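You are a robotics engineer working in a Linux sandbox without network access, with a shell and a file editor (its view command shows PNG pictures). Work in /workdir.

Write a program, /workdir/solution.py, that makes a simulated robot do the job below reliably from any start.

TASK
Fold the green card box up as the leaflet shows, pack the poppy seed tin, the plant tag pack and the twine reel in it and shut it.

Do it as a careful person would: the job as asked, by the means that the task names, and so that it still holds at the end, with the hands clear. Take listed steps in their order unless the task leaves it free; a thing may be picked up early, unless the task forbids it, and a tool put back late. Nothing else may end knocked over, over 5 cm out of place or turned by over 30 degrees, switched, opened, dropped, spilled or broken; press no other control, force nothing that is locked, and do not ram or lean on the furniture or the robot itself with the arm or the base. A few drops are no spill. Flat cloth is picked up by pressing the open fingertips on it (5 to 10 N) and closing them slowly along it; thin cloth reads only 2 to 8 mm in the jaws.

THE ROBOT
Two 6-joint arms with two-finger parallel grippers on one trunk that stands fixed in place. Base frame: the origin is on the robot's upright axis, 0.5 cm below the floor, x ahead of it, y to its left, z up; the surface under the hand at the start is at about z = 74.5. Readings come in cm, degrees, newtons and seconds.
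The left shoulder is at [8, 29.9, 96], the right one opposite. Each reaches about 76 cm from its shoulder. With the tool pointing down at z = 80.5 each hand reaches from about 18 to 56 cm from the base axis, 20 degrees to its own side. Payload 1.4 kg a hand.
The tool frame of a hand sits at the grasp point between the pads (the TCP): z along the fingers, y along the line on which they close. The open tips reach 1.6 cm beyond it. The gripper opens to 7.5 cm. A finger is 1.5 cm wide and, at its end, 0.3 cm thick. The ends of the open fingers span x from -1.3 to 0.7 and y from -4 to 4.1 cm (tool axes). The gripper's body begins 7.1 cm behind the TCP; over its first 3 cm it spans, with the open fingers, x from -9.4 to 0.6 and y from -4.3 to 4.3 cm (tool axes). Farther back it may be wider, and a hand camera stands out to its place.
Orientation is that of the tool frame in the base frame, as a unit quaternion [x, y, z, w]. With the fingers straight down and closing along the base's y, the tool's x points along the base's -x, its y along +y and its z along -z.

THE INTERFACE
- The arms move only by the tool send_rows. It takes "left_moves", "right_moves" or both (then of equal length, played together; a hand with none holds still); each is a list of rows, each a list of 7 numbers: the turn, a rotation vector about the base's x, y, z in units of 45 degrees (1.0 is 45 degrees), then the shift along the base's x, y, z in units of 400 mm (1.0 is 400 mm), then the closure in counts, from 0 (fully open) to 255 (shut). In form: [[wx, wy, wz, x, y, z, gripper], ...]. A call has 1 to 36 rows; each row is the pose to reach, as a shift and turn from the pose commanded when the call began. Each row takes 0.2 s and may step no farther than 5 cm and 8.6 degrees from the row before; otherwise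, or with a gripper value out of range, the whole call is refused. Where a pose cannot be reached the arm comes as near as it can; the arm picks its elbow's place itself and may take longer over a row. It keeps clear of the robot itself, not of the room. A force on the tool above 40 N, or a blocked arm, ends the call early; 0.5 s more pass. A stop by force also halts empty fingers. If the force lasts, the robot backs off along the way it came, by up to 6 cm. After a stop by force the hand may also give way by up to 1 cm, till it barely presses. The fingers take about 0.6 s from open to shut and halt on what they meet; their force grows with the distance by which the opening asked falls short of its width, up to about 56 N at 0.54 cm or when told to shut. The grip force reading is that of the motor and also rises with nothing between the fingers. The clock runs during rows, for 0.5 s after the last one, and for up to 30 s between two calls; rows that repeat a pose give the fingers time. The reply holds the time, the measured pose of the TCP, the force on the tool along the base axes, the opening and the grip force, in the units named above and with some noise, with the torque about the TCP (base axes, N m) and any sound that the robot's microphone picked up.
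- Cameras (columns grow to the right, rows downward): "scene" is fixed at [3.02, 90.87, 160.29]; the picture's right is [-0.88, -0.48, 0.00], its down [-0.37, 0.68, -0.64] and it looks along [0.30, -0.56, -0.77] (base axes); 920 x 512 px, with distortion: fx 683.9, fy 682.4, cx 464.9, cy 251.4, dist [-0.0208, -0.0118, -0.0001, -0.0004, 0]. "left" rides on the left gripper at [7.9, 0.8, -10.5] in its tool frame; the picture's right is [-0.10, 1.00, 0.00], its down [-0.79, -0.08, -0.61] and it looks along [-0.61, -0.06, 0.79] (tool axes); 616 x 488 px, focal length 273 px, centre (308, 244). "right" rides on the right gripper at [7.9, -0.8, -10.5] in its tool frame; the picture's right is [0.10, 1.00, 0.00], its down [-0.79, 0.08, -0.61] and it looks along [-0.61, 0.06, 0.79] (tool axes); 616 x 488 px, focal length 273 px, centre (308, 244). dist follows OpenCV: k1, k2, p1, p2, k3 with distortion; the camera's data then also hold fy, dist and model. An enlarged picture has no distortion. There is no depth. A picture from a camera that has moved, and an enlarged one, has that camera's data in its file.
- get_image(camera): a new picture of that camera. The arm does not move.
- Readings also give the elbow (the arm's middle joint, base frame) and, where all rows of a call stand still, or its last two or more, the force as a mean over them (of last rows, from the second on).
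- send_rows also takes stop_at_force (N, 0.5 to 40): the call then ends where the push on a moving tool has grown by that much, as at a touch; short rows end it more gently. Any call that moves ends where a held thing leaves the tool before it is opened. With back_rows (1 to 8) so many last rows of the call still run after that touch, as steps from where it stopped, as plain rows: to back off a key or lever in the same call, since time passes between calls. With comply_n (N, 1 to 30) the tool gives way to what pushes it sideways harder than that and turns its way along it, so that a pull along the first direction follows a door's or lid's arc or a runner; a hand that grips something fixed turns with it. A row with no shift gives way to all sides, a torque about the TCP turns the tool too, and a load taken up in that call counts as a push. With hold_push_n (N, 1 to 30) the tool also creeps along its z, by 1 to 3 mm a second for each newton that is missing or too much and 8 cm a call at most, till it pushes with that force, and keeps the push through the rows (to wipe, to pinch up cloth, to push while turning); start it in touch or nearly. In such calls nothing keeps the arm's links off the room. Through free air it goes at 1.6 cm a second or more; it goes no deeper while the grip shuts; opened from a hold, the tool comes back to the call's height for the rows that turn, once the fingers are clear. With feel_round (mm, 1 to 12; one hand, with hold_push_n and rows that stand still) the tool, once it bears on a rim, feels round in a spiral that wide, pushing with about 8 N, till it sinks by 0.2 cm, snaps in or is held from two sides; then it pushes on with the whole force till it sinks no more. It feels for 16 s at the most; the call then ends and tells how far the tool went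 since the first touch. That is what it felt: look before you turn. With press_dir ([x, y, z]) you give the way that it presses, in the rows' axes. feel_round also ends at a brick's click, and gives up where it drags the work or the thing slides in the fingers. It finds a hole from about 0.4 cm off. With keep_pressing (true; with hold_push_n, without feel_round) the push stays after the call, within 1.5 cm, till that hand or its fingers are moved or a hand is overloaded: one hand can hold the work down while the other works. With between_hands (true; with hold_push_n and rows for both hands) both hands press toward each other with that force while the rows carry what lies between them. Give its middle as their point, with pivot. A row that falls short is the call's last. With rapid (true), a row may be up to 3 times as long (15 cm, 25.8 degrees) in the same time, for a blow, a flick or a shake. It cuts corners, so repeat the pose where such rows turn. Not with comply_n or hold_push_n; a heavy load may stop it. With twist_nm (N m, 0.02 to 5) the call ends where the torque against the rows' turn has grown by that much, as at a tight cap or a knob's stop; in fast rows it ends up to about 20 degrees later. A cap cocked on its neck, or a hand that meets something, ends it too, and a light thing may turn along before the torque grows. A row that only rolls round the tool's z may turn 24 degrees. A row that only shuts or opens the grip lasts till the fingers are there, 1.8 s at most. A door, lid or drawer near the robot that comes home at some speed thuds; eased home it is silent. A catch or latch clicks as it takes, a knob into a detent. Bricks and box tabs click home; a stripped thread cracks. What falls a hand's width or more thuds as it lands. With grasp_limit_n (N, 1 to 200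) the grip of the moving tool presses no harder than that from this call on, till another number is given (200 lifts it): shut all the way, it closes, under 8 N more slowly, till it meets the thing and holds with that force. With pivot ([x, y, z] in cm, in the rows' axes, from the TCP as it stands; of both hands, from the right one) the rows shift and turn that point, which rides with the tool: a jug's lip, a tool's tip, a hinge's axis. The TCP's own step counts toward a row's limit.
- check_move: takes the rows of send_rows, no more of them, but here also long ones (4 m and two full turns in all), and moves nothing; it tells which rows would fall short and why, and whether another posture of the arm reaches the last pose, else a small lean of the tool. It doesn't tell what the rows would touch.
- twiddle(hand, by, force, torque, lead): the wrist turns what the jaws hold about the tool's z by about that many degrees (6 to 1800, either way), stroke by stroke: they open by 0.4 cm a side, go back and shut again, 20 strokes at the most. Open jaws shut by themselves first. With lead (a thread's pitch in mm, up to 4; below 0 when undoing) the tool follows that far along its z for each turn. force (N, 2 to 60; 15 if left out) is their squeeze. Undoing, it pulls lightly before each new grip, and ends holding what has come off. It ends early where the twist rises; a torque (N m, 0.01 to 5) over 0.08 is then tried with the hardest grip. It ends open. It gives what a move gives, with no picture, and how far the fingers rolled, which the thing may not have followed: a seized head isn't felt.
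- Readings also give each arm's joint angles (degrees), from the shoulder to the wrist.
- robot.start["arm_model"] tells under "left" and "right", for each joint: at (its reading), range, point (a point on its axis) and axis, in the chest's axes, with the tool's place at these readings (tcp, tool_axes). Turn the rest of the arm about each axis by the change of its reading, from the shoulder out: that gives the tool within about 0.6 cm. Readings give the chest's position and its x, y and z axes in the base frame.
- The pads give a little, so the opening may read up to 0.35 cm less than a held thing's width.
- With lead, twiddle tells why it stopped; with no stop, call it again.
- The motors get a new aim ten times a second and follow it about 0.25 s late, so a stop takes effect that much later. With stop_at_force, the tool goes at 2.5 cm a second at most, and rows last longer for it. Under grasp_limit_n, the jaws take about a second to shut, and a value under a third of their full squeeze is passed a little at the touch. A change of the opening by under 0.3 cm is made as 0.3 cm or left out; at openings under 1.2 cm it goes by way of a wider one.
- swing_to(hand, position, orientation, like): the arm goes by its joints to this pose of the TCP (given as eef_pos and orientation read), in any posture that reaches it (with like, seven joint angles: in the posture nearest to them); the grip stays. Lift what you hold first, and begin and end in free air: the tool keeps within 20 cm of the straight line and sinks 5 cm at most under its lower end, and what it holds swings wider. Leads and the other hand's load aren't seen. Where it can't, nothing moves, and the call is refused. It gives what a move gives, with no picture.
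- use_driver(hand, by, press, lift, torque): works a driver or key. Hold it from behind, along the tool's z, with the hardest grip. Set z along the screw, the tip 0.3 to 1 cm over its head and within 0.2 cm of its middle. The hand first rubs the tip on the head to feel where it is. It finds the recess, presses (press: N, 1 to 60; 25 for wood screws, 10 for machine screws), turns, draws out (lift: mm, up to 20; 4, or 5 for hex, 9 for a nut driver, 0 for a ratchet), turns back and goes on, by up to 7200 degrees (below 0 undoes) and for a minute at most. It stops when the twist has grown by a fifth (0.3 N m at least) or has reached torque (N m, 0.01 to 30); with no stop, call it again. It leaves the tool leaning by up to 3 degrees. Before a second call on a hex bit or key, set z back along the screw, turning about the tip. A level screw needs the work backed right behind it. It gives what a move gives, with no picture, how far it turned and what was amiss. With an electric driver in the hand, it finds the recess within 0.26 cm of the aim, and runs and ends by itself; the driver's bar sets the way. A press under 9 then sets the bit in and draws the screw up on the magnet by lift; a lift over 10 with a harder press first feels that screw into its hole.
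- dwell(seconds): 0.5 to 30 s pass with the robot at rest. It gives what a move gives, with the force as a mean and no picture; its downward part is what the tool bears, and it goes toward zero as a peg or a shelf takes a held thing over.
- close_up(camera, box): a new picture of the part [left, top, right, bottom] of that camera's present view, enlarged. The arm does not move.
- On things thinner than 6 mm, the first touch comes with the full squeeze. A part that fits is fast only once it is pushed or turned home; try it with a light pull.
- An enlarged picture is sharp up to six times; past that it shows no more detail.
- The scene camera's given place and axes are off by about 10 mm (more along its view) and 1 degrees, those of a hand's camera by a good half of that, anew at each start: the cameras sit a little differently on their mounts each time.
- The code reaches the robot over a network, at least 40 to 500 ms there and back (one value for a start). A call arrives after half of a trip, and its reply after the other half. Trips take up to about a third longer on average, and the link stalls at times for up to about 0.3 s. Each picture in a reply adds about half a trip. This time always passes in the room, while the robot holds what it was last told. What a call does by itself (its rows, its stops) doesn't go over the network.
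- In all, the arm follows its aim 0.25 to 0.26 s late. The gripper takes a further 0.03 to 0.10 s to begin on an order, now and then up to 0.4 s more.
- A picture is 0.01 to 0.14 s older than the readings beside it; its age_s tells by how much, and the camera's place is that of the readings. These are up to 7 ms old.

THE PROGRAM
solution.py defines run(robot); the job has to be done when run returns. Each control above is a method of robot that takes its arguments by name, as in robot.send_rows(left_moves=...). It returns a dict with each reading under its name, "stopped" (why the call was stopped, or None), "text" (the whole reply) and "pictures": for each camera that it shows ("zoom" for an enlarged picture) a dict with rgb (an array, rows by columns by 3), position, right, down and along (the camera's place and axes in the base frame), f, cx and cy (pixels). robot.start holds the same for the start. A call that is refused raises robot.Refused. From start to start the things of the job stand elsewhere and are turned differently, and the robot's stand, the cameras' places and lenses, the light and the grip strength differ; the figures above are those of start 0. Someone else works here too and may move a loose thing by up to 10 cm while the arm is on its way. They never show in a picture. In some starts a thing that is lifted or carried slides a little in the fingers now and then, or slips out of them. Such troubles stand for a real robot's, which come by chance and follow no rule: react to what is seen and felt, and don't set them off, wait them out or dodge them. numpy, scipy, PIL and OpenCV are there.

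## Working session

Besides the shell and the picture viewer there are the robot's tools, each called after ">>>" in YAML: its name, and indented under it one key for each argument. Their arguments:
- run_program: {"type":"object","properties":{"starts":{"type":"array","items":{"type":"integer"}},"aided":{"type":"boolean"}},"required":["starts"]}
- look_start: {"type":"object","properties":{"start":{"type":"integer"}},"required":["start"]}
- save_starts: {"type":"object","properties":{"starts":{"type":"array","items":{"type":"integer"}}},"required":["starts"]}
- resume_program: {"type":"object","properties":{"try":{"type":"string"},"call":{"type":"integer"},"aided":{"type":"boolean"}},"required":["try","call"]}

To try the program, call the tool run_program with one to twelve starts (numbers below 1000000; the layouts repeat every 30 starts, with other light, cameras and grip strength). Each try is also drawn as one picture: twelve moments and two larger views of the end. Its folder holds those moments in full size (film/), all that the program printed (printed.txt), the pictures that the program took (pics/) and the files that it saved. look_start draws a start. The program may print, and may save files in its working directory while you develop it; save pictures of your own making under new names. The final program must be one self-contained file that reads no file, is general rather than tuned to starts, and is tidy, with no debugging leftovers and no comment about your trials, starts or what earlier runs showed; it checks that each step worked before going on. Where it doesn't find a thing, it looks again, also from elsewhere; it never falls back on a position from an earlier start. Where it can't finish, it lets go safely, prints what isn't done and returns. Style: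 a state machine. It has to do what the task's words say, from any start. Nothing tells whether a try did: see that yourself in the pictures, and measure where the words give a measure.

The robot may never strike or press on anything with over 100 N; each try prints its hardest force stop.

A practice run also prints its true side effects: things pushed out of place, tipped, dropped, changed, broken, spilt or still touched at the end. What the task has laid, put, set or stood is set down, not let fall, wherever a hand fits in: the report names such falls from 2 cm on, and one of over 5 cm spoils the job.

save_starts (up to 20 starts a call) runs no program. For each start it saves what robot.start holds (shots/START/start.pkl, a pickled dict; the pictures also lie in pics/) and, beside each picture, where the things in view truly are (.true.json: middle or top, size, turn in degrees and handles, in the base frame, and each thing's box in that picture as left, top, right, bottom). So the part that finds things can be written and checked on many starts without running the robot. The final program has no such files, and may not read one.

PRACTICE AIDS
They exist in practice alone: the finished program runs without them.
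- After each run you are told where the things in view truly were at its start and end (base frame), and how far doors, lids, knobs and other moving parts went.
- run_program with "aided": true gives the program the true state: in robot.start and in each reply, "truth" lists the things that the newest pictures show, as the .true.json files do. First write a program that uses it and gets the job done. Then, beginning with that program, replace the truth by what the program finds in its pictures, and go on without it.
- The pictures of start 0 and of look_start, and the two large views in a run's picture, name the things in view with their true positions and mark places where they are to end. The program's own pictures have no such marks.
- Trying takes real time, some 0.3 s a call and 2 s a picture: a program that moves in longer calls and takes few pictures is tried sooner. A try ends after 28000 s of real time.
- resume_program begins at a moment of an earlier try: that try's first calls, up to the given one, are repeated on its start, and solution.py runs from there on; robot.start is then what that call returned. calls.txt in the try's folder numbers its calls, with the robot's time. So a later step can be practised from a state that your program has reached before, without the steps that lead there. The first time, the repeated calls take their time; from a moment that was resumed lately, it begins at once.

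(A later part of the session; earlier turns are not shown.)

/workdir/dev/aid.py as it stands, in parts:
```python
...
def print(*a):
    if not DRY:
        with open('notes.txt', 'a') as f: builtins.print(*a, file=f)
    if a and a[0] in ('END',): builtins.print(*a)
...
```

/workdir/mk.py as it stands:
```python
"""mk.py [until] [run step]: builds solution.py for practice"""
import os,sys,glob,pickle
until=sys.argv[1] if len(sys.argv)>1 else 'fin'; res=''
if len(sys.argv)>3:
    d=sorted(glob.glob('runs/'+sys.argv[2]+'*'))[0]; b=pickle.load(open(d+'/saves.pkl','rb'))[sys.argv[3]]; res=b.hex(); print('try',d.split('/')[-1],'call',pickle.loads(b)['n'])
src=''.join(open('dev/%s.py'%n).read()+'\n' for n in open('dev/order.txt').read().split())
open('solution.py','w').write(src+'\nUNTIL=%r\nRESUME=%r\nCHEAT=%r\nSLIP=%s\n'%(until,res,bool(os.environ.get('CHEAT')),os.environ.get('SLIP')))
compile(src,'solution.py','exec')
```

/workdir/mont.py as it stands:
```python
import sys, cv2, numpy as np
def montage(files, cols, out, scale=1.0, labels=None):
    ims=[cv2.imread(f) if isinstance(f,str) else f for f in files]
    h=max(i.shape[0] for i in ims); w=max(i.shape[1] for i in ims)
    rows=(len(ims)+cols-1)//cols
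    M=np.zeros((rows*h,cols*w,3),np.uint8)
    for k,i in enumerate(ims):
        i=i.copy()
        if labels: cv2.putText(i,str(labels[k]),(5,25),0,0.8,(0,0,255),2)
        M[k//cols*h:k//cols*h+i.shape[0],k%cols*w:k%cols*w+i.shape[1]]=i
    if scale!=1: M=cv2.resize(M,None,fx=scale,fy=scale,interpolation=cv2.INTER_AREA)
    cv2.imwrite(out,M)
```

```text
truly, parts that move: green card box right front ear turns from 90 (shut) to 0 (open) degrees: -0 at the start, -8.4 to 157 on the way, 88.2 at the end; green card box front wall turns from 90 (shut) to 0 (open) degrees: -0 at the start, -0 to 119.9 on the way, 71.1 at the end; green card box right side turns from 90 (shut) to 0 (open) degrees: 0 at the start, 0 to 138.5 on the way, 82.9 at the end; green card box wall top turns from 90 (shut) to 0 (open) degrees: -0 at the start, -65.8 to 75.5 on the way, 41.4 at the end; green card box inner wall turns from 90 (shut) to 0 (open) degrees: 0 at the start, -15.6 to 112.5 on the way, 66.3 at the end; green card box right back ear turns from 90 (shut) to 0 (open) degrees: 0 at the start, -8.4 to 0 on the way, -0.5 at the end; green card box back wall turns from 90 (shut) to 0 (open) degrees: -0 at the start, -0.8 to 3.1 on the way, 0 at the end; green card box left front ear turns from 90 (shut) to 0 (open) degrees: -0 at the start, -6.9 to 156.8 on the way, 88.1 at the end
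right_side: stopped in row 6 (right hand): the force on the tool passed its limit at 40 N (the readings are from after the stop); the commanded pose is now the measured one
front_wall: stopped in row 2 (left hand): the force on the tool passed its limit at 40 N (the readings are from after the stop); the commanded pose is now the measured one
front_wall: stopped in row 3 (right hand): the arm was blocked (hand on something outside); the commanded pose is now the measured one
front_wall: stopped in row 3 (right hand): the arm was blocked (hand on something outside); the commanded pose is now the measured one
front_wall: stopped in row 3 (right hand): the arm was blocked (hand on something outside); the commanded pose is now the measured one
Not done: fold up the box, pack the poppy seed tin, pack the plant tag pack, pack the twine reel, shut the box

start 113: the program ran to its end; ended at 1032 s after 801 calls; force stops 1, the hardest at 40 N; side effects: none; picture: runs/101_start113/film.png
truly, at the start (base frame, cm): green card box middle [44.2, 19.5, 74.1], turned -88.0 degrees; poppy seed tin middle [36.4, -10.4, 75.3], turned -84.0 degrees; green card box inside top [44.4, 19.5, 74.3], turned -88.0 degrees; plant tag pack middle [44.8, -9.5, 75.2], turned -80.0 degrees; twine reel middle [53.2, -8.6, 75.4], turned -84.0 degrees; moisture meter middle [32.7, -63.9, 90.9], turned 96.0 degrees; green card box wall top middle [32.5, 19.2, 74.1], turned to -0.0 degrees (shut 90.0, open 0.0); green card box inner wall middle [29.9, 19.1, 74.1], turned to 0.0 degrees (shut 90.0, open 0.0); green card box front wall middle [35.2, 19.2, 74.1], turned to -0.0 degrees (shut 90.0, open 0.0); green card box left front ear middle [34.6, 31.2, 74.1], turned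 to -0.0 degrees (shut 90.0, open 0.0); green card box left side middle [43.9, 31.5, 74.1], turned to 0.0 degrees (shut 90.0, open 0.0); green card box right front ear middle [35.3, 7.2, 74.1], turned to -0.0 degrees (shut 90.0, open 0.0); green card box right side middle [44.6, 7.5, 74.1], turned to 0.0 degrees (shut 90.0, open 0.0); green card box back wall middle [53.2, 19.8, 74.1], turned to -0.0 degrees (shut 90.0, open 0.0); seedling tray middle [60.0, -65.2, 93.6], turned 96.0 degrees; green card box left back ear middle [52.8, 31.8, 74.1], turned to 0.0 degrees (shut 90.0, open 0.0)
truly, at the end (base frame, cm): green card box inside top [39.5, 12.0, 74.3], turned -91.0 degrees; green card box left side middle [39.6, 21.6, 76.5], turned to 90.8 degrees (shut 90.0, open 0.0); moisture meter middle [32.7, -63.9, 90.9], turned 96.0 degrees; green card box left lid wing middle [40.1, 21.1, 76.7], turned to 93.5 degrees (shut 90.0, open 0.0); green card box wall top middle [33.0, 12.2, 78.8], turned to 86.1 degrees (shut 90.0, open 0.0); green card box front wall middle [32.6, 12.2, 76.5], turned to 89.4 degrees (shut 90.0, open 0.0); green card box inner wall middle [33.4, 12.2, 76.5], turned to 93.0 degrees (shut 90.0, open 0.0); green card box lid middle [40.0, 12.0, 78.5], turned to 95.5 degrees (shut 90.0, open 0.0); green card box lid flap middle [33.8, 12.2, 76.2], turned to 84.1 degrees (shut 90.0, open 0.0); green card box back wall middle [46.1, 11.8, 76.5], turned to 87.5 degrees (shut 90.0, open 0.0); goods tray middle [44.8, -9.5, 74.6], turned -84.0 degrees; green card box right side middle [39.1, 2.4, 76.5], turned to 89.8 degrees (shut 90.0, open 0.0); copper watering jug middle [12.3, -72.5, 96.2], turned -64.0 degrees; seedling tray middle [60.0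, -65.2, 93.6], turned 96.0 degrees
truly, parts that move: green card box wall top turns from 90 (shut) to 0 (open) degrees: -0 at the start, -0 to 98.2 on the way, 86.1 at the end; green card box inner wall turns from 90 (shut) to 0 (open) degrees: 0 at the start, 0 to 110.5 on the way, 93 at the end; green card box front wall turns from 90 (shut) to 0 (open) degrees: -0 at the start, -0 to 90.6 on the way, 89.4 at the end; green card box left front ear turns from 90 (shut) to 0 (open) degrees: -0 at the start, -10.7 to 134.9 on the way, 89.6 at the end; green card box left side turns from 90 (shut) to 0 (open) degrees: 0 at the start, 0 to 139.6 on the way, 90.8 at the end; green card box right front ear turns from 90 (shut) to 0 (open) degrees: -0 at the start, -7.8 to 114.6 on the way, 89.6 at the end; green card box right side turns from 90 (shut) to 0 (open) degrees: 0 at the start, 0 to 138.2 on the way, 89.8 at the end; green card box back wall turns from 90 (shut) to 0 (open) degrees: -0 at the start, -0.6 to 90.6 on the way, 87.5 at the end
front_wall: stopped in row 2 (left hand): the force on the tool passed its limit at 40 N (the readings are from after the stop); the commanded pose is now the measured one

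start 114: the program ran to its end; ended at 1236 s after 758 calls; force stops 0; side effects: none; picture: runs/101_start114/film.png
truly, at the start (base frame, cm): green card box middle [48.7, 17.5, 74.5], turned -105.0 degrees; poppy seed tin middle [32.3, -9.6, 75.7], turned -94.0 degrees; green card box inside top [48.8, 17.4, 74.7], turned -105.0 degrees; plant tag pack middle [41.4, -10.3, 75.7], turned -90.0 degrees; twine reel middle [50.6, -11.0, 75.7], turned -94.0 degrees; green card box inner wall middle [34.8, 21.1, 74.5], turned to 0.0 degrees (shut 90.0, open 0.0); green card box wall top middle [37.3, 20.4, 74.5], turned to -0.0 degrees (shut 90.0, open 0.0); green card box right front ear middle [36.7, 8.2, 74.5], turned to -0.0 degrees (shut 90.0, open 0.0); green card box front wall middle [39.9, 19.8, 74.5], turned to -0.0 degrees (shut 90.0, open 0.0); goods tray middle [41.4, -10.3, 75.0], turned -94.0 degrees; green card box right side middle [45.6, 5.8, 74.5], turned to 0.0 degrees (shut 90.0, open 0.0); green card box left front ear middle [42.8, 31.4, 74.5], turned to -0.0 degrees (shut 90.0, open 0.0); green card box left side middle [51.7, 29.1, 74.5], turned to 0.0 degrees (shut 90.0, open 0.0); green card box right back ear middle [54.3, 3.6, 74.5], turned to 0.0 degrees (shut 90.0, open 0.0); green card box back wall middle [57.4, 15.1, 74.5], turned to -0.0 degrees (shut 90.0, open 0.0); moisture meter middle [19.5, -61.5, 91.3], turned 86.0 degrees
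truly, at the end (base frame, cm): green card box inside top [39.6, 10.8, 74.7], turned -92.0 degrees; moisture meter middle [19.5, -61.5, 91.3], turned 86.0 degrees; green card box left side middle [39.8, 20.4, 76.9], turned to 91.3 degrees (shut 90.0, open 0.0); green card box left lid wing middle [40.3, 19.9, 77.1], turned to 93.1 degrees (shut 90.0, open 0.0); green card box wall top middle [33.1, 11.0, 79.2], turned to 90.6 degrees (shut 90.0, open 0.0); green card box front wall middle [32.7, 11.0, 76.9], turned to 89.4 degrees (shut 90.0, open 0.0); green card box lid middle [40.1, 10.8, 78.9], turned to 95.5 degrees (shut 90.0, open 0.0); green card box lid flap middle [33.9, 11.0, 76.7], turned to 84.2 degrees (shut 90.0, open 0.0); green card box back wall middle [46.2, 10.6, 76.9], turned to 87.5 degrees (shut 90.0, open 0.0); goods tray middle [41.5, -10.3, 75.0], turned -94.0 degrees; green card box right side middle [39.1, 1.2, 76.9], turned to 89.8 degrees (shut 90.0, open 0.0); seedling tray middle [46.1, -67.8, 93.8], turned 86.0 degrees
truly, parts that move: green card box inner wall turns from 90 (shut) to 0 (open) degrees: 0 at the start, 0 to 107.2 on the way, 88.6 at the end; green card box wall top turns from 90 (shut) to 0 (open) degrees: -0 at the start, -0 to 98.2 on the way, 90.6 at the end; green card box right front ear turns from 90 (shut) to 0 (open) degrees: -0 at the start, -12.4 to 116.9 on the way, 89.6 at the end; green card box front wall turns from 90 (shut) to 0 (open) degrees: -0 at the start, -0 to 90.6 on the way, 89.4 at the end; green card box right side turns from 90 (shut) to 0 (open) degrees: 0 at the start, 0 to 140.4 on the way, 89.8 at the end; green card box left front ear turns from 90 (shut) to 0 (open) degrees: -0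 at the start, -12.1 to 130.7 on the way, 89.6 at the end; green card box left side turns from 90 (shut) to 0 (open) degrees: 0 at the start, 0 to 140.3 on the way, 91.3 at the end; green card box right back ear turns from 90 (shut) to 0 (open) degrees: 0 at the start, -12.4 to 162.3 on the way, 89.6 at the end

start 118: the program ran to its end; ended at 1194 s after 779 calls; force stops 0; side effects: none; picture: runs/101_start118/film.png
truly, at the start (base frame, cm): green card box middle [40.0, 6.4, 75.0], turned -91.0 degrees; poppy seed tin middle [28.1, -20.3, 76.2], turned -92.0 degrees; green card box inside top [40.1, 6.4, 75.1], turned -91.0 degrees; plant tag pack middle [36.7, -20.7, 76.1], turned -88.0 degrees; twine reel middle [45.2, -21.0, 76.2], turned -92.0 degrees; goods tray middle [36.7, -20.7, 75.4], turned -92.0 degrees; green card box inner wall middle [25.6, 6.6, 75.0], turned to 0.0 degrees (shut 90.0, open 0.0); green card box wall top middle [28.3, 6.6, 75.0], turned to -0.0 degrees (shut 90.0, open 0.0); green card box front wall middle [30.9, 6.6, 75.0], turned to -0.0 degrees (shut 90.0, open 0.0); green card box right front ear middle [30.6, -5.4, 75.0], turned to -0.0 degrees (shut 90.0, open 0.0); green card box left front ear middle [30.9, 18.6, 75.0], turned to -0.0 degrees (shut 90.0, open 0.0); green card box right side middle [39.8, -5.6, 75.0], turned to 0.0 degrees (shut 90.0, open 0.0); green card box left side middle [40.2, 18.4, 75.0], turned to 0.0 degrees (shut 90.0, open 0.0); green card box right back ear middle [48.8, -5.7, 75.0], turned to 0.0 degrees (shut 90.0, open 0.0); green card box back wall middle [49.0, 6.3, 75.0], turned to -0.0 degrees (shut 90.0, open 0.0); green card box left back ear middle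 [49.1, 18.3, 75.0], turned to 0.0 degrees (shut 90.0, open 0.0)
truly, at the end (base frame, cm): green card box inside top [38.9, 10.1, 75.1], turned -93.0 degrees; green card box left side middle [39.2, 19.7, 77.3], turned to 91.4 degrees (shut 90.0, open 0.0); green card box left lid wing middle [39.7, 19.2, 77.6], turned to 93.0 degrees (shut 90.0, open 0.0); green card box wall top middle [32.4, 10.4, 79.7], turned to 92.6 degrees (shut 90.0, open 0.0); goods tray middle [36.7, -20.6, 75.4], turned -92.0 degrees; green card box front wall middle [32.1, 10.4, 77.3], turned to 89.4 degrees (shut 90.0, open 0.0); green card box lid middle [39.5, 10.1, 79.3], turned to 95.5 degrees (shut 90.0, open 0.0); green card box lid flap middle [33.3, 10.4, 77.1], turned to 84.1 degrees (shut 90.0, open 0.0); green card box back wall middle [45.5, 9.8, 77.3], turned to 87.5 degrees (shut 90.0, open 0.0); seed box leaflet middle [63.7, 41.8, 88.1], turned -94.0 degrees; green card box right side middle [38.3, 0.5, 77.3], turned to 89.8 degrees (shut 90.0, open 0.0)
truly, parts that move: green card box inner wall turns from 90 (shut) to 0 (open) degrees: 0 at the start, 0 to 110.2 on the way, 86.5 at the end; green card box wall top turns from 90 (shut) to 0 (open) degrees: -0 at the start, -0 to 98.4 on the way, 92.6 at the end; green card box front wall turns from 90 (shut) to 0 (open) degrees: -0 at the start, -0 to 90.7 on the way, 89.4 at the end; green card box right front ear turns from 90 (shut) to 0 (open) degrees: -0 at the start, -6.5 to 122.6 on the way, 89.6 at the end; green card box left front ear turns from 90 (shut) to 0 (open) degrees: -0 at the start, -11 to 122.8 on the way, 89.6 at the end; green card box right side turns from 90 (shut) to 0 (open) degrees: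 0 at the start, 0 to 137.6 on the way, 89.8 at the end; green card box left side turns from 90 (shut) to 0 (open) degrees: 0 at the start, 0 to 139.8 on the way, 91.4 at the end; green card box right back ear turns from 90 (shut) to 0 (open) degrees: 0 at the start, -6.4 to 159.8 on the way, 89.9 at the end

start 120: the program ran to its end; ended at 1266 s after 749 calls; force stops 0; side effects: none; picture: runs/101_start120/film.png
truly, at the start (base frame, cm): green card box middle [35.3, 22.9, 74.6], turned -87.0 degrees; poppy seed tin middle [25.6, -6.9, 75.9], turned -83.0 degrees; green card box inside top [35.5, 22.9, 74.8], turned -87.0 degrees; plant tag pack middle [33.9, -5.9, 75.8], turned -79.0 degrees; twine reel middle [42.2, -5.0, 75.9], turned -83.0 degrees; moisture meter middle [22.2, -60.4, 91.5], turned 97.0 degrees; green card box front wall middle [26.3, 22.3, 74.6], turned to -0.0 degrees (shut 90.0, open 0.0); green card box wall top middle [23.6, 22.1, 74.6], turned to -0.0 degrees (shut 90.0, open 0.0); green card box inner wall middle [21.0, 22.0, 74.6], turned to 0.0 degrees (shut 90.0, open 0.0); green card box left side middle [34.6, 34.9, 74.6], turned to 0.0 degrees (shut 90.0, open 0.0); seedling tray middle [49.5, -61.5, 94.2], turned 97.0 degrees; green card box left front ear middle [25.4, 34.3, 74.6], turned to -0.0 degrees (shut 90.0, open 0.0); green card box back wall middle [44.3, 23.4, 74.6], turned to -0.0 degrees (shut 90.0, open 0.0); green card box right side middle [36.1, 10.9, 74.6], turned to 0.0 degrees (shut 90.0, open 0.0); green card box right front ear middle [26.8, 10.3, 74.6], turned to -0.0 degrees (shut 90.0, open 0.0); green card box left back ear middle [43.6, 35.4, 74.6], turned to 0.0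 degrees (shut 90.0, open 0.0)
truly, at the end (base frame, cm): green card box inside top [38.7, 15.5, 74.8], turned -91.0 degrees; moisture meter middle [22.2, -60.4, 91.5], turned 97.0 degrees; green card box left side middle [38.7, 25.1, 77.0], turned to 90.4 degrees (shut 90.0, open 0.0); green card box left lid wing middle [39.2, 24.6, 77.2], turned to 92.7 degrees (shut 90.0, open 0.0); green card box wall top middle [32.2, 15.6, 79.3], turned to 90.5 degrees (shut 90.0, open 0.0); green card box lid middle [39.2, 15.5, 79.0], turned to 95.5 degrees (shut 90.0, open 0.0); green card box front wall middle [31.8, 15.6, 77.0], turned to 89.4 degrees (shut 90.0, open 0.0); green card box lid flap middle [33.0, 15.6, 76.8], turned to 84.1 degrees (shut 90.0, open 0.0); green card box back wall middle [45.3, 15.4, 77.0], turned to 87.5 degrees (shut 90.0, open 0.0); green card box right side middle [38.4, 5.8, 77.0], turned to 89.8 degrees (shut 90.0, open 0.0); goods tray middle [34.7, -5.8, 75.0], turned -83.0 degrees; seedling tray middle [49.5, -61.5, 94.2], turned 97.0 degrees; seed box leaflet middle [58.5, 60.2, 87.7], turned -95.0 degrees
truly, parts that move: green card box front wall turns from 90 (shut) to 0 (open) degrees: -0 at the start, -0 to 90.6 on the way, 89.4 at the end; green card box wall top turns from 90 (shut) to 0 (open) degrees: -0 at the start, -0 to 98.3 on the way, 90.5 at the end; green card box inner wall turns from 90 (shut) to 0 (open) degrees: 0 at the start, 0 to 107.3 on the way, 88.6 at the end; green card box left side turns from 90 (shut) to 0 (open) degrees: 0 at the start, 0 to 141.5 on the way, 90.4 at the end; green card box left front ear turns from 90 (shut) to 0 (open) degrees: -0 at the start, -14.7 to 131.4 on the way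, 89.6 at the end; green card box back wall turns from 90 (shut) to 0 (open) degrees: -0 at the start, -0.7 to 90.6 on the way, 87.5 at the end; green card box right side turns from 90 (shut) to 0 (open) degrees: 0 at the start, 0 to 138.8 on the way, 89.8 at the end; green card box right front ear turns from 90 (shut) to 0 (open) degrees: -0 at the start, -8.9 to 114.8 on the way, 89.6 at the end

start 121: the program ran to its end; ended at 1071 s after 764 calls; force stops 0; side effects: none; picture: runs/101_start121/film.png
truly, at the start (base frame, cm): green card box middle [48.7, 17.5, 73.6], turned -85.0 degrees; poppy seed tin middle [41.2, -9.2, 74.7], turned -85.0 degrees; green card box inside top [48.9, 17.5, 73.7], turned -85.0 degrees; plant tag pack middle [49.4, -8.5, 74.7], turned -81.0 degrees; twine reel middle [57.5, -7.8, 74.9], turned -85.0 degrees; moisture meter middle [35.8, -62.6, 90.4], turned 95.0 degrees; green card box inner wall middle [34.4, 16.3, 73.6], turned to 0.0 degrees (shut 90.0, open 0.0); green card box wall top middle [37.1, 16.6, 73.6], turned to -0.0 degrees (shut 90.0, open 0.0); green card box front wall middle [39.7, 16.8, 73.6], turned to -0.0 degrees (shut 90.0, open 0.0); seedling tray middle [63.0, -64.6, 92.7], turned 95.0 degrees; green card box right front ear middle [40.5, 4.8, 73.6], turned to -0.0 degrees (shut 90.0, open 0.0); green card box left front ear middle [38.5, 28.7, 73.6], turned to -0.0 degrees (shut 90.0, open 0.0); green card box right side middle [49.7, 5.5, 73.6], turned to 0.0 degrees (shut 90.0, open 0.0); green card box left side middle [47.8, 29.5, 73.6], turned to 0.0 degrees (shut 90.0, open 0.0); green card box back wall middle [57.7, 18.3, 73.6], turned to -0.0 degrees (shut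 90.0, open 0.0); green card box right back ear middle [58.7, 6.3, 73.6], turned to 0.0 degrees (shut 90.0, open 0.0)
truly, at the end (base frame, cm): green card box inside top [39.9, 13.3, 73.7], turned -92.0 degrees; moisture meter middle [35.8, -62.6, 90.4], turned 95.0 degrees; green card box left side middle [40.2, 23.0, 75.9], turned to 90.7 degrees (shut 90.0, open 0.0); green card box left lid wing middle [40.7, 22.4, 76.2], turned to 92.8 degrees (shut 90.0, open 0.0); green card box wall top middle [33.4, 13.6, 78.3], turned to 90.5 degrees (shut 90.0, open 0.0); green card box front wall middle [33.1, 13.6, 75.9], turned to 89.4 degrees (shut 90.0, open 0.0); green card box lid middle [40.5, 13.3, 77.9], turned to 95.5 degrees (shut 90.0, open 0.0); green card box lid flap middle [34.3, 13.6, 75.7], turned to 84.1 degrees (shut 90.0, open 0.0); green card box back wall middle [46.5, 13.1, 75.9], turned to 87.5 degrees (shut 90.0, open 0.0); green card box right side middle [39.4, 3.7, 75.9], turned to 89.8 degrees (shut 90.0, open 0.0); copper watering jug middle [15.1, -70.6, 95.7], turned -65.0 degrees; goods tray middle [49.4, -8.5, 74.0], turned -85.0 degrees
truly, parts that move: green card box inner wall turns from 90 (shut) to 0 (open) degrees: 0 at the start, 0 to 110.7 on the way, 88.6 at the end; green card box wall top turns from 90 (shut) to 0 (open) degrees: -0 at the start, -0 to 98.5 on the way, 90.5 at the end; green card box front wall turns from 90 (shut) to 0 (open) degrees: -0 at the start, -0 to 90.6 on the way, 89.4 at the end; green card box right front ear turns from 90 (shut) to 0 (open) degrees: -0 at the start, -5.2 to 115.7 on the way, 89.6 at the end; green card box left front ear turns from 90 (shut) to 0 (open) degrees: -0 at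 the start, -13.7 to 136.2 on the way, 89.6 at the end; green card box right side turns from 90 (shut) to 0 (open) degrees: 0 at the start, 0 to 137 on the way, 89.8 at the end; green card box left side turns from 90 (shut) to 0 (open) degrees: 0 at the start, 0 to 141.1 on the way, 90.7 at the end; green card box back wall turns from 90 (shut) to 0 (open) degrees: -0 at the start, -0.7 to 90.6 on the way, 87.5 at the end

start 122: the program ran to its end; ended at 1044 s after 792 calls; force stops 0; side effects: none; picture: runs/101_start122/film.png
truly, at the start (base frame, cm): green card box middle [40.4, 12.1, 75.1], turned -95.0 degrees; poppy seed tin middle [23.1, -12.8, 76.2], turned -96.0 degrees; green card box inside top [40.6, 12.1, 75.2], turned -95.0 degrees; plant tag pack middle [31.8, -13.7, 76.3], turned -92.0 degrees; twine reel middle [40.4, -14.6, 76.3], turned -96.0 degrees; goods tray middle [31.8, -13.7, 75.5], turned -96.0 degrees; green card box front wall middle [31.4, 12.9, 75.1], turned to -0.0 degrees (shut 90.0, open 0.0); green card box wall top middle [28.7, 13.2, 75.1], turned to -0.0 degrees (shut 90.0, open 0.0); green card box inner wall middle [26.1, 13.4, 75.1], turned to 0.0 degrees (shut 90.0, open 0.0); green card box right side middle [39.3, 0.1, 75.1], turned to 0.0 degrees (shut 90.0, open 0.0); green card box left front ear middle [32.3, 24.9, 75.1], turned to -0.0 degrees (shut 90.0, open 0.0); green card box right front ear middle [30.1, 1.0, 75.1], turned to -0.0 degrees (shut 90.0, open 0.0); green card box left side middle [41.5, 24.1, 75.1], turned to 0.0 degrees (shut 90.0, open 0.0); green card box right back ear middle [48.2, -0.6, 75.1], turned to 0.0 degrees (shut 90.0, open 0.0); green card box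 back wall middle [49.4, 11.3, 75.1], turned to -0.0 degrees (shut 90.0, open 0.0); green card box left back ear middle [50.4, 23.2, 75.1], turned to 0.0 degrees (shut 90.0, open 0.0)
truly, at the end (base frame, cm): green card box left side middle [38.1, 21.1, 77.5], turned to 91.5 degrees (shut 90.0, open 0.0); green card box left lid wing middle [38.6, 20.6, 77.7], turned to 92.9 degrees (shut 90.0, open 0.0); green card box wall top middle [31.8, 11.4, 79.8], turned to 89.4 degrees (shut 90.0, open 0.0); green card box lid middle [38.9, 11.5, 79.5], turned to 95.5 degrees (shut 90.0, open 0.0); green card box front wall middle [31.5, 11.4, 77.5], turned to 89.4 degrees (shut 90.0, open 0.0); green card box lid flap middle [32.6, 11.4, 77.2], turned to 84.1 degrees (shut 90.0, open 0.0); goods tray middle [31.9, -13.7, 75.5], turned -96.0 degrees; green card box back wall middle [44.9, 11.5, 77.5], turned to 87.5 degrees (shut 90.0, open 0.0); moisture meter middle [8.3, -64.3, 92.0], turned 84.0 degrees; seed box leaflet middle [57.7, 46.6, 88.2], turned -99.0 degrees; green card box right side middle [38.2, 1.8, 77.5], turned to 89.8 degrees (shut 90.0, open 0.0)
truly, parts that move: green card box front wall turns from 90 (shut) to 0 (open) degrees: -0 at the start, -0 to 90.6 on the way, 89.4 at the end; green card box wall top turns from 90 (shut) to 0 (open) degrees: -0 at the start, -0 to 98.3 on the way, 89.4 at the end; green card box inner wall turns from 90 (shut) to 0 (open) degrees: 0 at the start, 0 to 110.3 on the way, 89.8 at the end; green card box right side turns from 90 (shut) to 0 (open) degrees: 0 at the start, 0 to 138.9 on the way, 89.8 at the end; green card box left front ear turns from 90 (shut) to 0 (open) degrees: -0 at the start, -18.9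 to 129.4 on the way, 89.6 at the end; green card box right front ear turns from 90 (shut) to 0 (open) degrees: -0 at the start, -9.2 to 115.5 on the way, 89.6 at the end; green card box left side turns from 90 (shut) to 0 (open) degrees: 0 at the start, 0 to 142.9 on the way, 91.5 at the end; green card box right back ear turns from 90 (shut) to 0 (open) degrees: 0 at the start, -9.2 to 162.1 on the way, 89.4 at the end
```

```bash
cd /workdir; ls runs/101_start115/pics | grep png | tr '\n' ' ' | cut -c1-2500; echo; python3 - <<'E'
import glob
f=sorted(glob.glob('runs/101_start115/pics/*.png'))
print([i for i,x in enumerate(f) if int(x.split('/')[-1][:3])>590][:1],len(f))
E
sed -n 600,606p runs/101_start115/calls.txt | cut -c1-200
```

```text
000_left.png 000_right.png 000_scene.png 001_scene.png 002_left.png 003_right.png 009_left.png 010_right.png 015_right.png 029_left.png 030_right.png 031_left.png 035_left.png 038_left.png 042_left.png 045_left.png 049_left.png 052_right.png 056_right.png 059_right.png 063_right.png 066_right.png 070_right.png 073_left.png 074_right.png 080_right.png 093_left.png 094_right.png 1002_right.png 1007_left.png 1012_right.png 1017_left.png 1032_left.png 1033_right.png 128_right.png 153_right.png 206_right.png 237_left.png 288_left.png 304_left.png 305_right.png 329_left.png 355_right.png 375_left.png 376_right.png 440_left.png 441_right.png 456_left.png 457_right.png 484_left.png 513_right.png 534_left.png 535_right.png 549_left.png 550_right.png 569_left.png 570_right.png 584_left.png 585_right.png 603_left.png 604_right.png 621_right.png 622_left.png 636_left.png 637_right.png 642_right.png 647_left.png 668_left.png 669_right.png 674_right.png 679_left.png 699_left.png 700_right.png 706_right.png 711_left.png 731_left.png 732_right.png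 737_right.png 743_left.png 764_left.png 765_right.png 781_left.png 782_right.png 785_left.png 790_right.png 795_left.png 800_right.png 805_left.png 808_left.png 813_right.png 819_left.png 824_right.png 829_left.png 830_left.png 835_right.png 840_left.png 845_right.png 850_left.png 865_left.png 866_right.png 869_left.png 874_right.png 879_left.png 884_right.png 889_left.png 892_left.png 897_right.png 902_left.png 907_right.png 912_left.png 913_left.png 919_right.png 924_left.png 929_right.png 934_left.png 948_left.png 949_right.png 952_left.png 957_right.png 962_left.png 967_right.png 972_left.png 976_left.png 981_right.png 986_left.png 991_right.png 996_left.png 997_left.png 

[59] 128
600 779.1 s send_rows
601 780.2 s dwell
602 780.2 s check_move
603 782.8 s send_rows
604 782.9 s check_move
605 783.6 s send_rows
606 783.7 s check_move
```

```bash
cd /workdir; cat > pk.py <<'E'
"""pk.py RUN_startN n,n,n cols scale: montage by picture number"""
import sys,glob
from mont import *
d='runs/'+sys.argv[1]
sel=[glob.glob(d+'/pics/%03d_*.png'%int(n))[0] for n in sys.argv[2].split(',')]
montage(sel,int(sys.argv[3]),'m.png',float(sys.argv[4]),[x.split('/')[-1][:-4] for x in sel])
E
python3 pk.py 101_start115 642,647,674,679,706,711,732,737,743,764,765,781 4 0.7
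```

```text
(no output)
```

View /workdir/m.png

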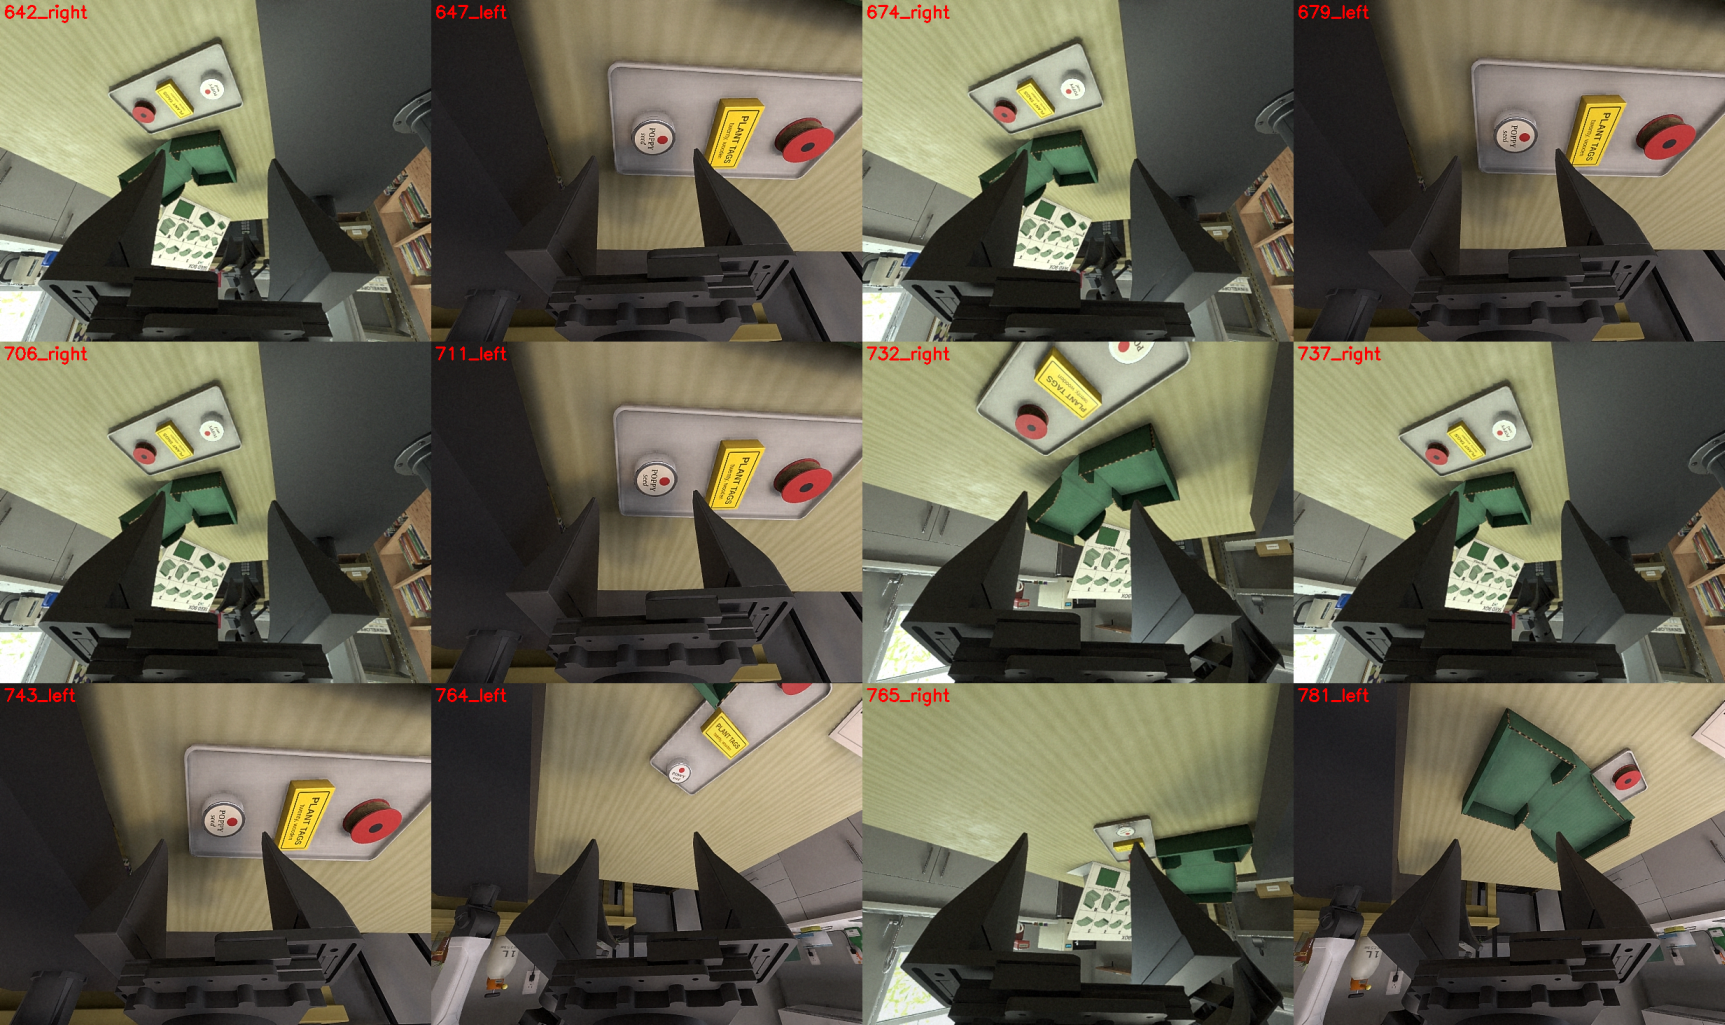

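```bash
cd /workdir; ls runs/101_start112/pics | grep png | tr '\n' ' ' | sed 's/.png//g' | cut -c330-1500; echo; grep -v "check_move\|send_rows$\|get_image\|dwell" runs/101_start112/calls.txt | head -20 | cut -c1-200;  grep -v "check_move\|send_rows$\|get_image\|dwell" runs/101_start113/calls.txt | head | cut -c1-200
```

```text
left 307_right 332_left 360_right 379_left 380_right 420_left 421_right 435_left 436_right 499_left 500_right 579_left 580_right 609_left 610_right 639_left 640_right 662_left 663_right 686_left 687_right 

117 161.8 s swing_to
118 162.8 s swing_to
361 494.4 s swing_to
362 495.5 s swing_to
513 700.4 s swing_to
514 701.4 s swing_to
542 740.3 s swing_to
543 741.4 s swing_to
571 779.5 s swing_to
572 780.5 s swing_to
382 427.4 s swing_to
383 428.1 s swing_to
```

```bash
cd /workdir; python3 pk.py 101_start112 379,380,420,421,435,436,499,500,579,580,609,610 4 0.7
```

```text
(no output)
```

View /workdir/m.png

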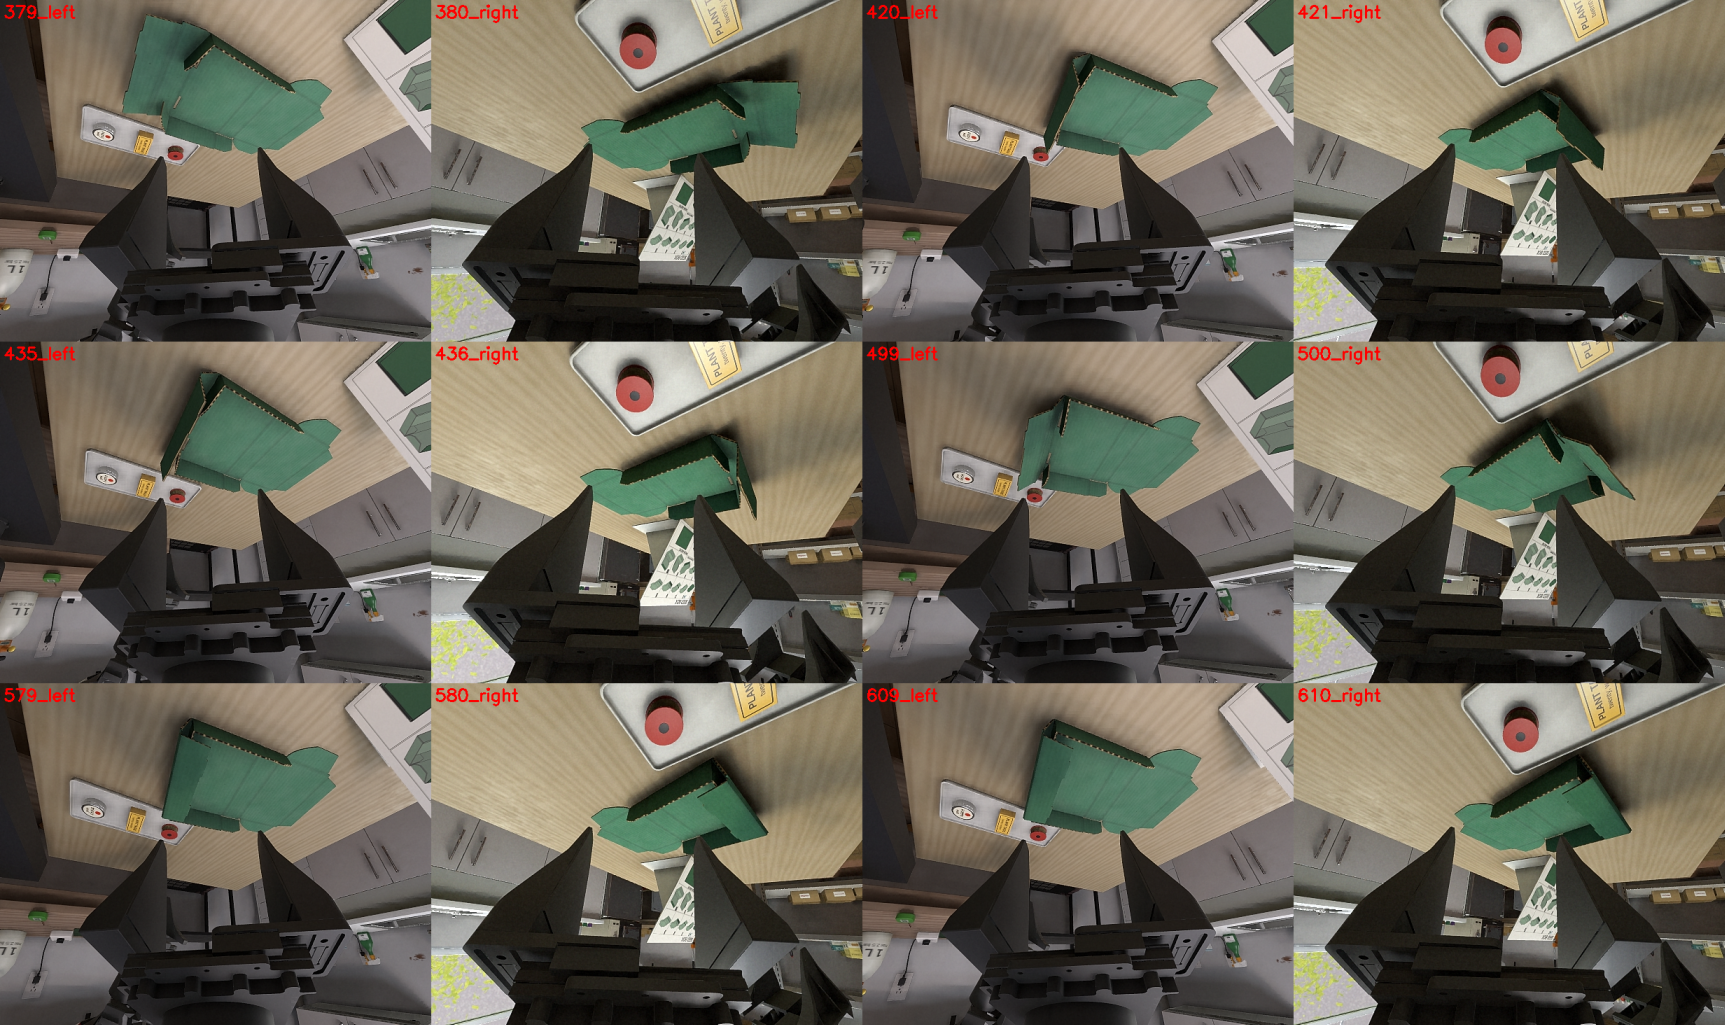

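```bash
cd /workdir; sed -n 325,362p runs/101_start112/calls.txt | grep -v check_move | tr '\n' ';'; echo; sed -n 345,383p runs/101_start113/calls.txt | grep -v check_move | tr '\n' ';'; echo; sed -n 100,118p runs/101_start112/calls.txt | grep -v check_move | tr '\n' ';'; python3 mk.py fin; cat an.py | head -40
```

```text
326 445.1 s send_rows;328 448.6 s send_rows;329 452.4 s dwell;331 456.0 s send_rows;333 459.0 s send_rows;335 462.7 s send_rows;337 465.5 s send_rows;338 465.9 s get_image;339 466.3 s get_image;341 472.0 s send_rows;343 476.3 s send_rows;345 478.1 s send_rows;347 480.1 s send_rows;349 481.7 s send_rows;351 485.1 s send_rows;353 487.0 s send_rows;355 488.9 s send_rows;357 490.7 s send_rows;359 492.1 s send_rows;360 493.4 s dwell;361 494.4 s swing_to;362 495.5 s swing_to;
346 391.9 s send_rows;348 393.2 s send_rows;350 394.7 s send_rows;352 398.5 s send_rows;354 399.6 s send_rows;356 400.8 s send_rows;358 403.7 s send_rows;360 405.1 s send_rows;362 407.0 s send_rows;364 408.5 s send_rows;366 411.0 s send_rows;368 412.4 s send_rows;370 414.5 s send_rows;372 416.0 s send_rows;374 418.6 s send_rows;376 420.5 s send_rows;378 424.4 s send_rows;380 425.5 s send_rows;381 426.6 s dwell;382 427.4 s swing_to;383 428.1 s swing_to;
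101 138.9 s send_rows;103 140.2 s send_rows;105 142.7 s send_rows;106 144.5 s dwell;108 146.6 s send_rows;110 151.2 s send_rows;111 151.6 s get_image;113 156.8 s send_rows;115 159.3 s send_rows;116 160.7 s dwell;117 161.8 s swing_to;118 162.8 s swing_to;"""an.py RUN: anomalies in the notes of a run's starts"""
import sys,glob,re
for d in sorted(glob.glob('runs/'+sys.argv[1]+'*')):
    try: L=open(d+'/notes.txt').read().split('\n')
    except FileNotFoundError: continue
    print('#',d[5:]); st=''
    for l in L:
        if l.startswith('=='):
            st=l.split()[1]
            if int(l.split()[2])>2 and st not in('place_blank',): print('  ',l[:40])
        m=re.match(r'\d+ LOOK \d+ ([\d.]+) .*?(?:err \[ *(\S+) +(\S+?) *\] (\S+)|$)',l)
        if m and (float(m[1])<.55 or m[2] and (max(abs(float(m[2])),abs(float(m[3])))>.75 or abs(float(m[4]))>2) and st not in('find_blank','place_blank','shut_lid')): print('  ',st,l[:130])
        if l.startswith(('FAIL','END')) or l.startswith('TEXT') and 'click' not in l and not l.endswith("left']"): print('  ',st,l[:150])
```

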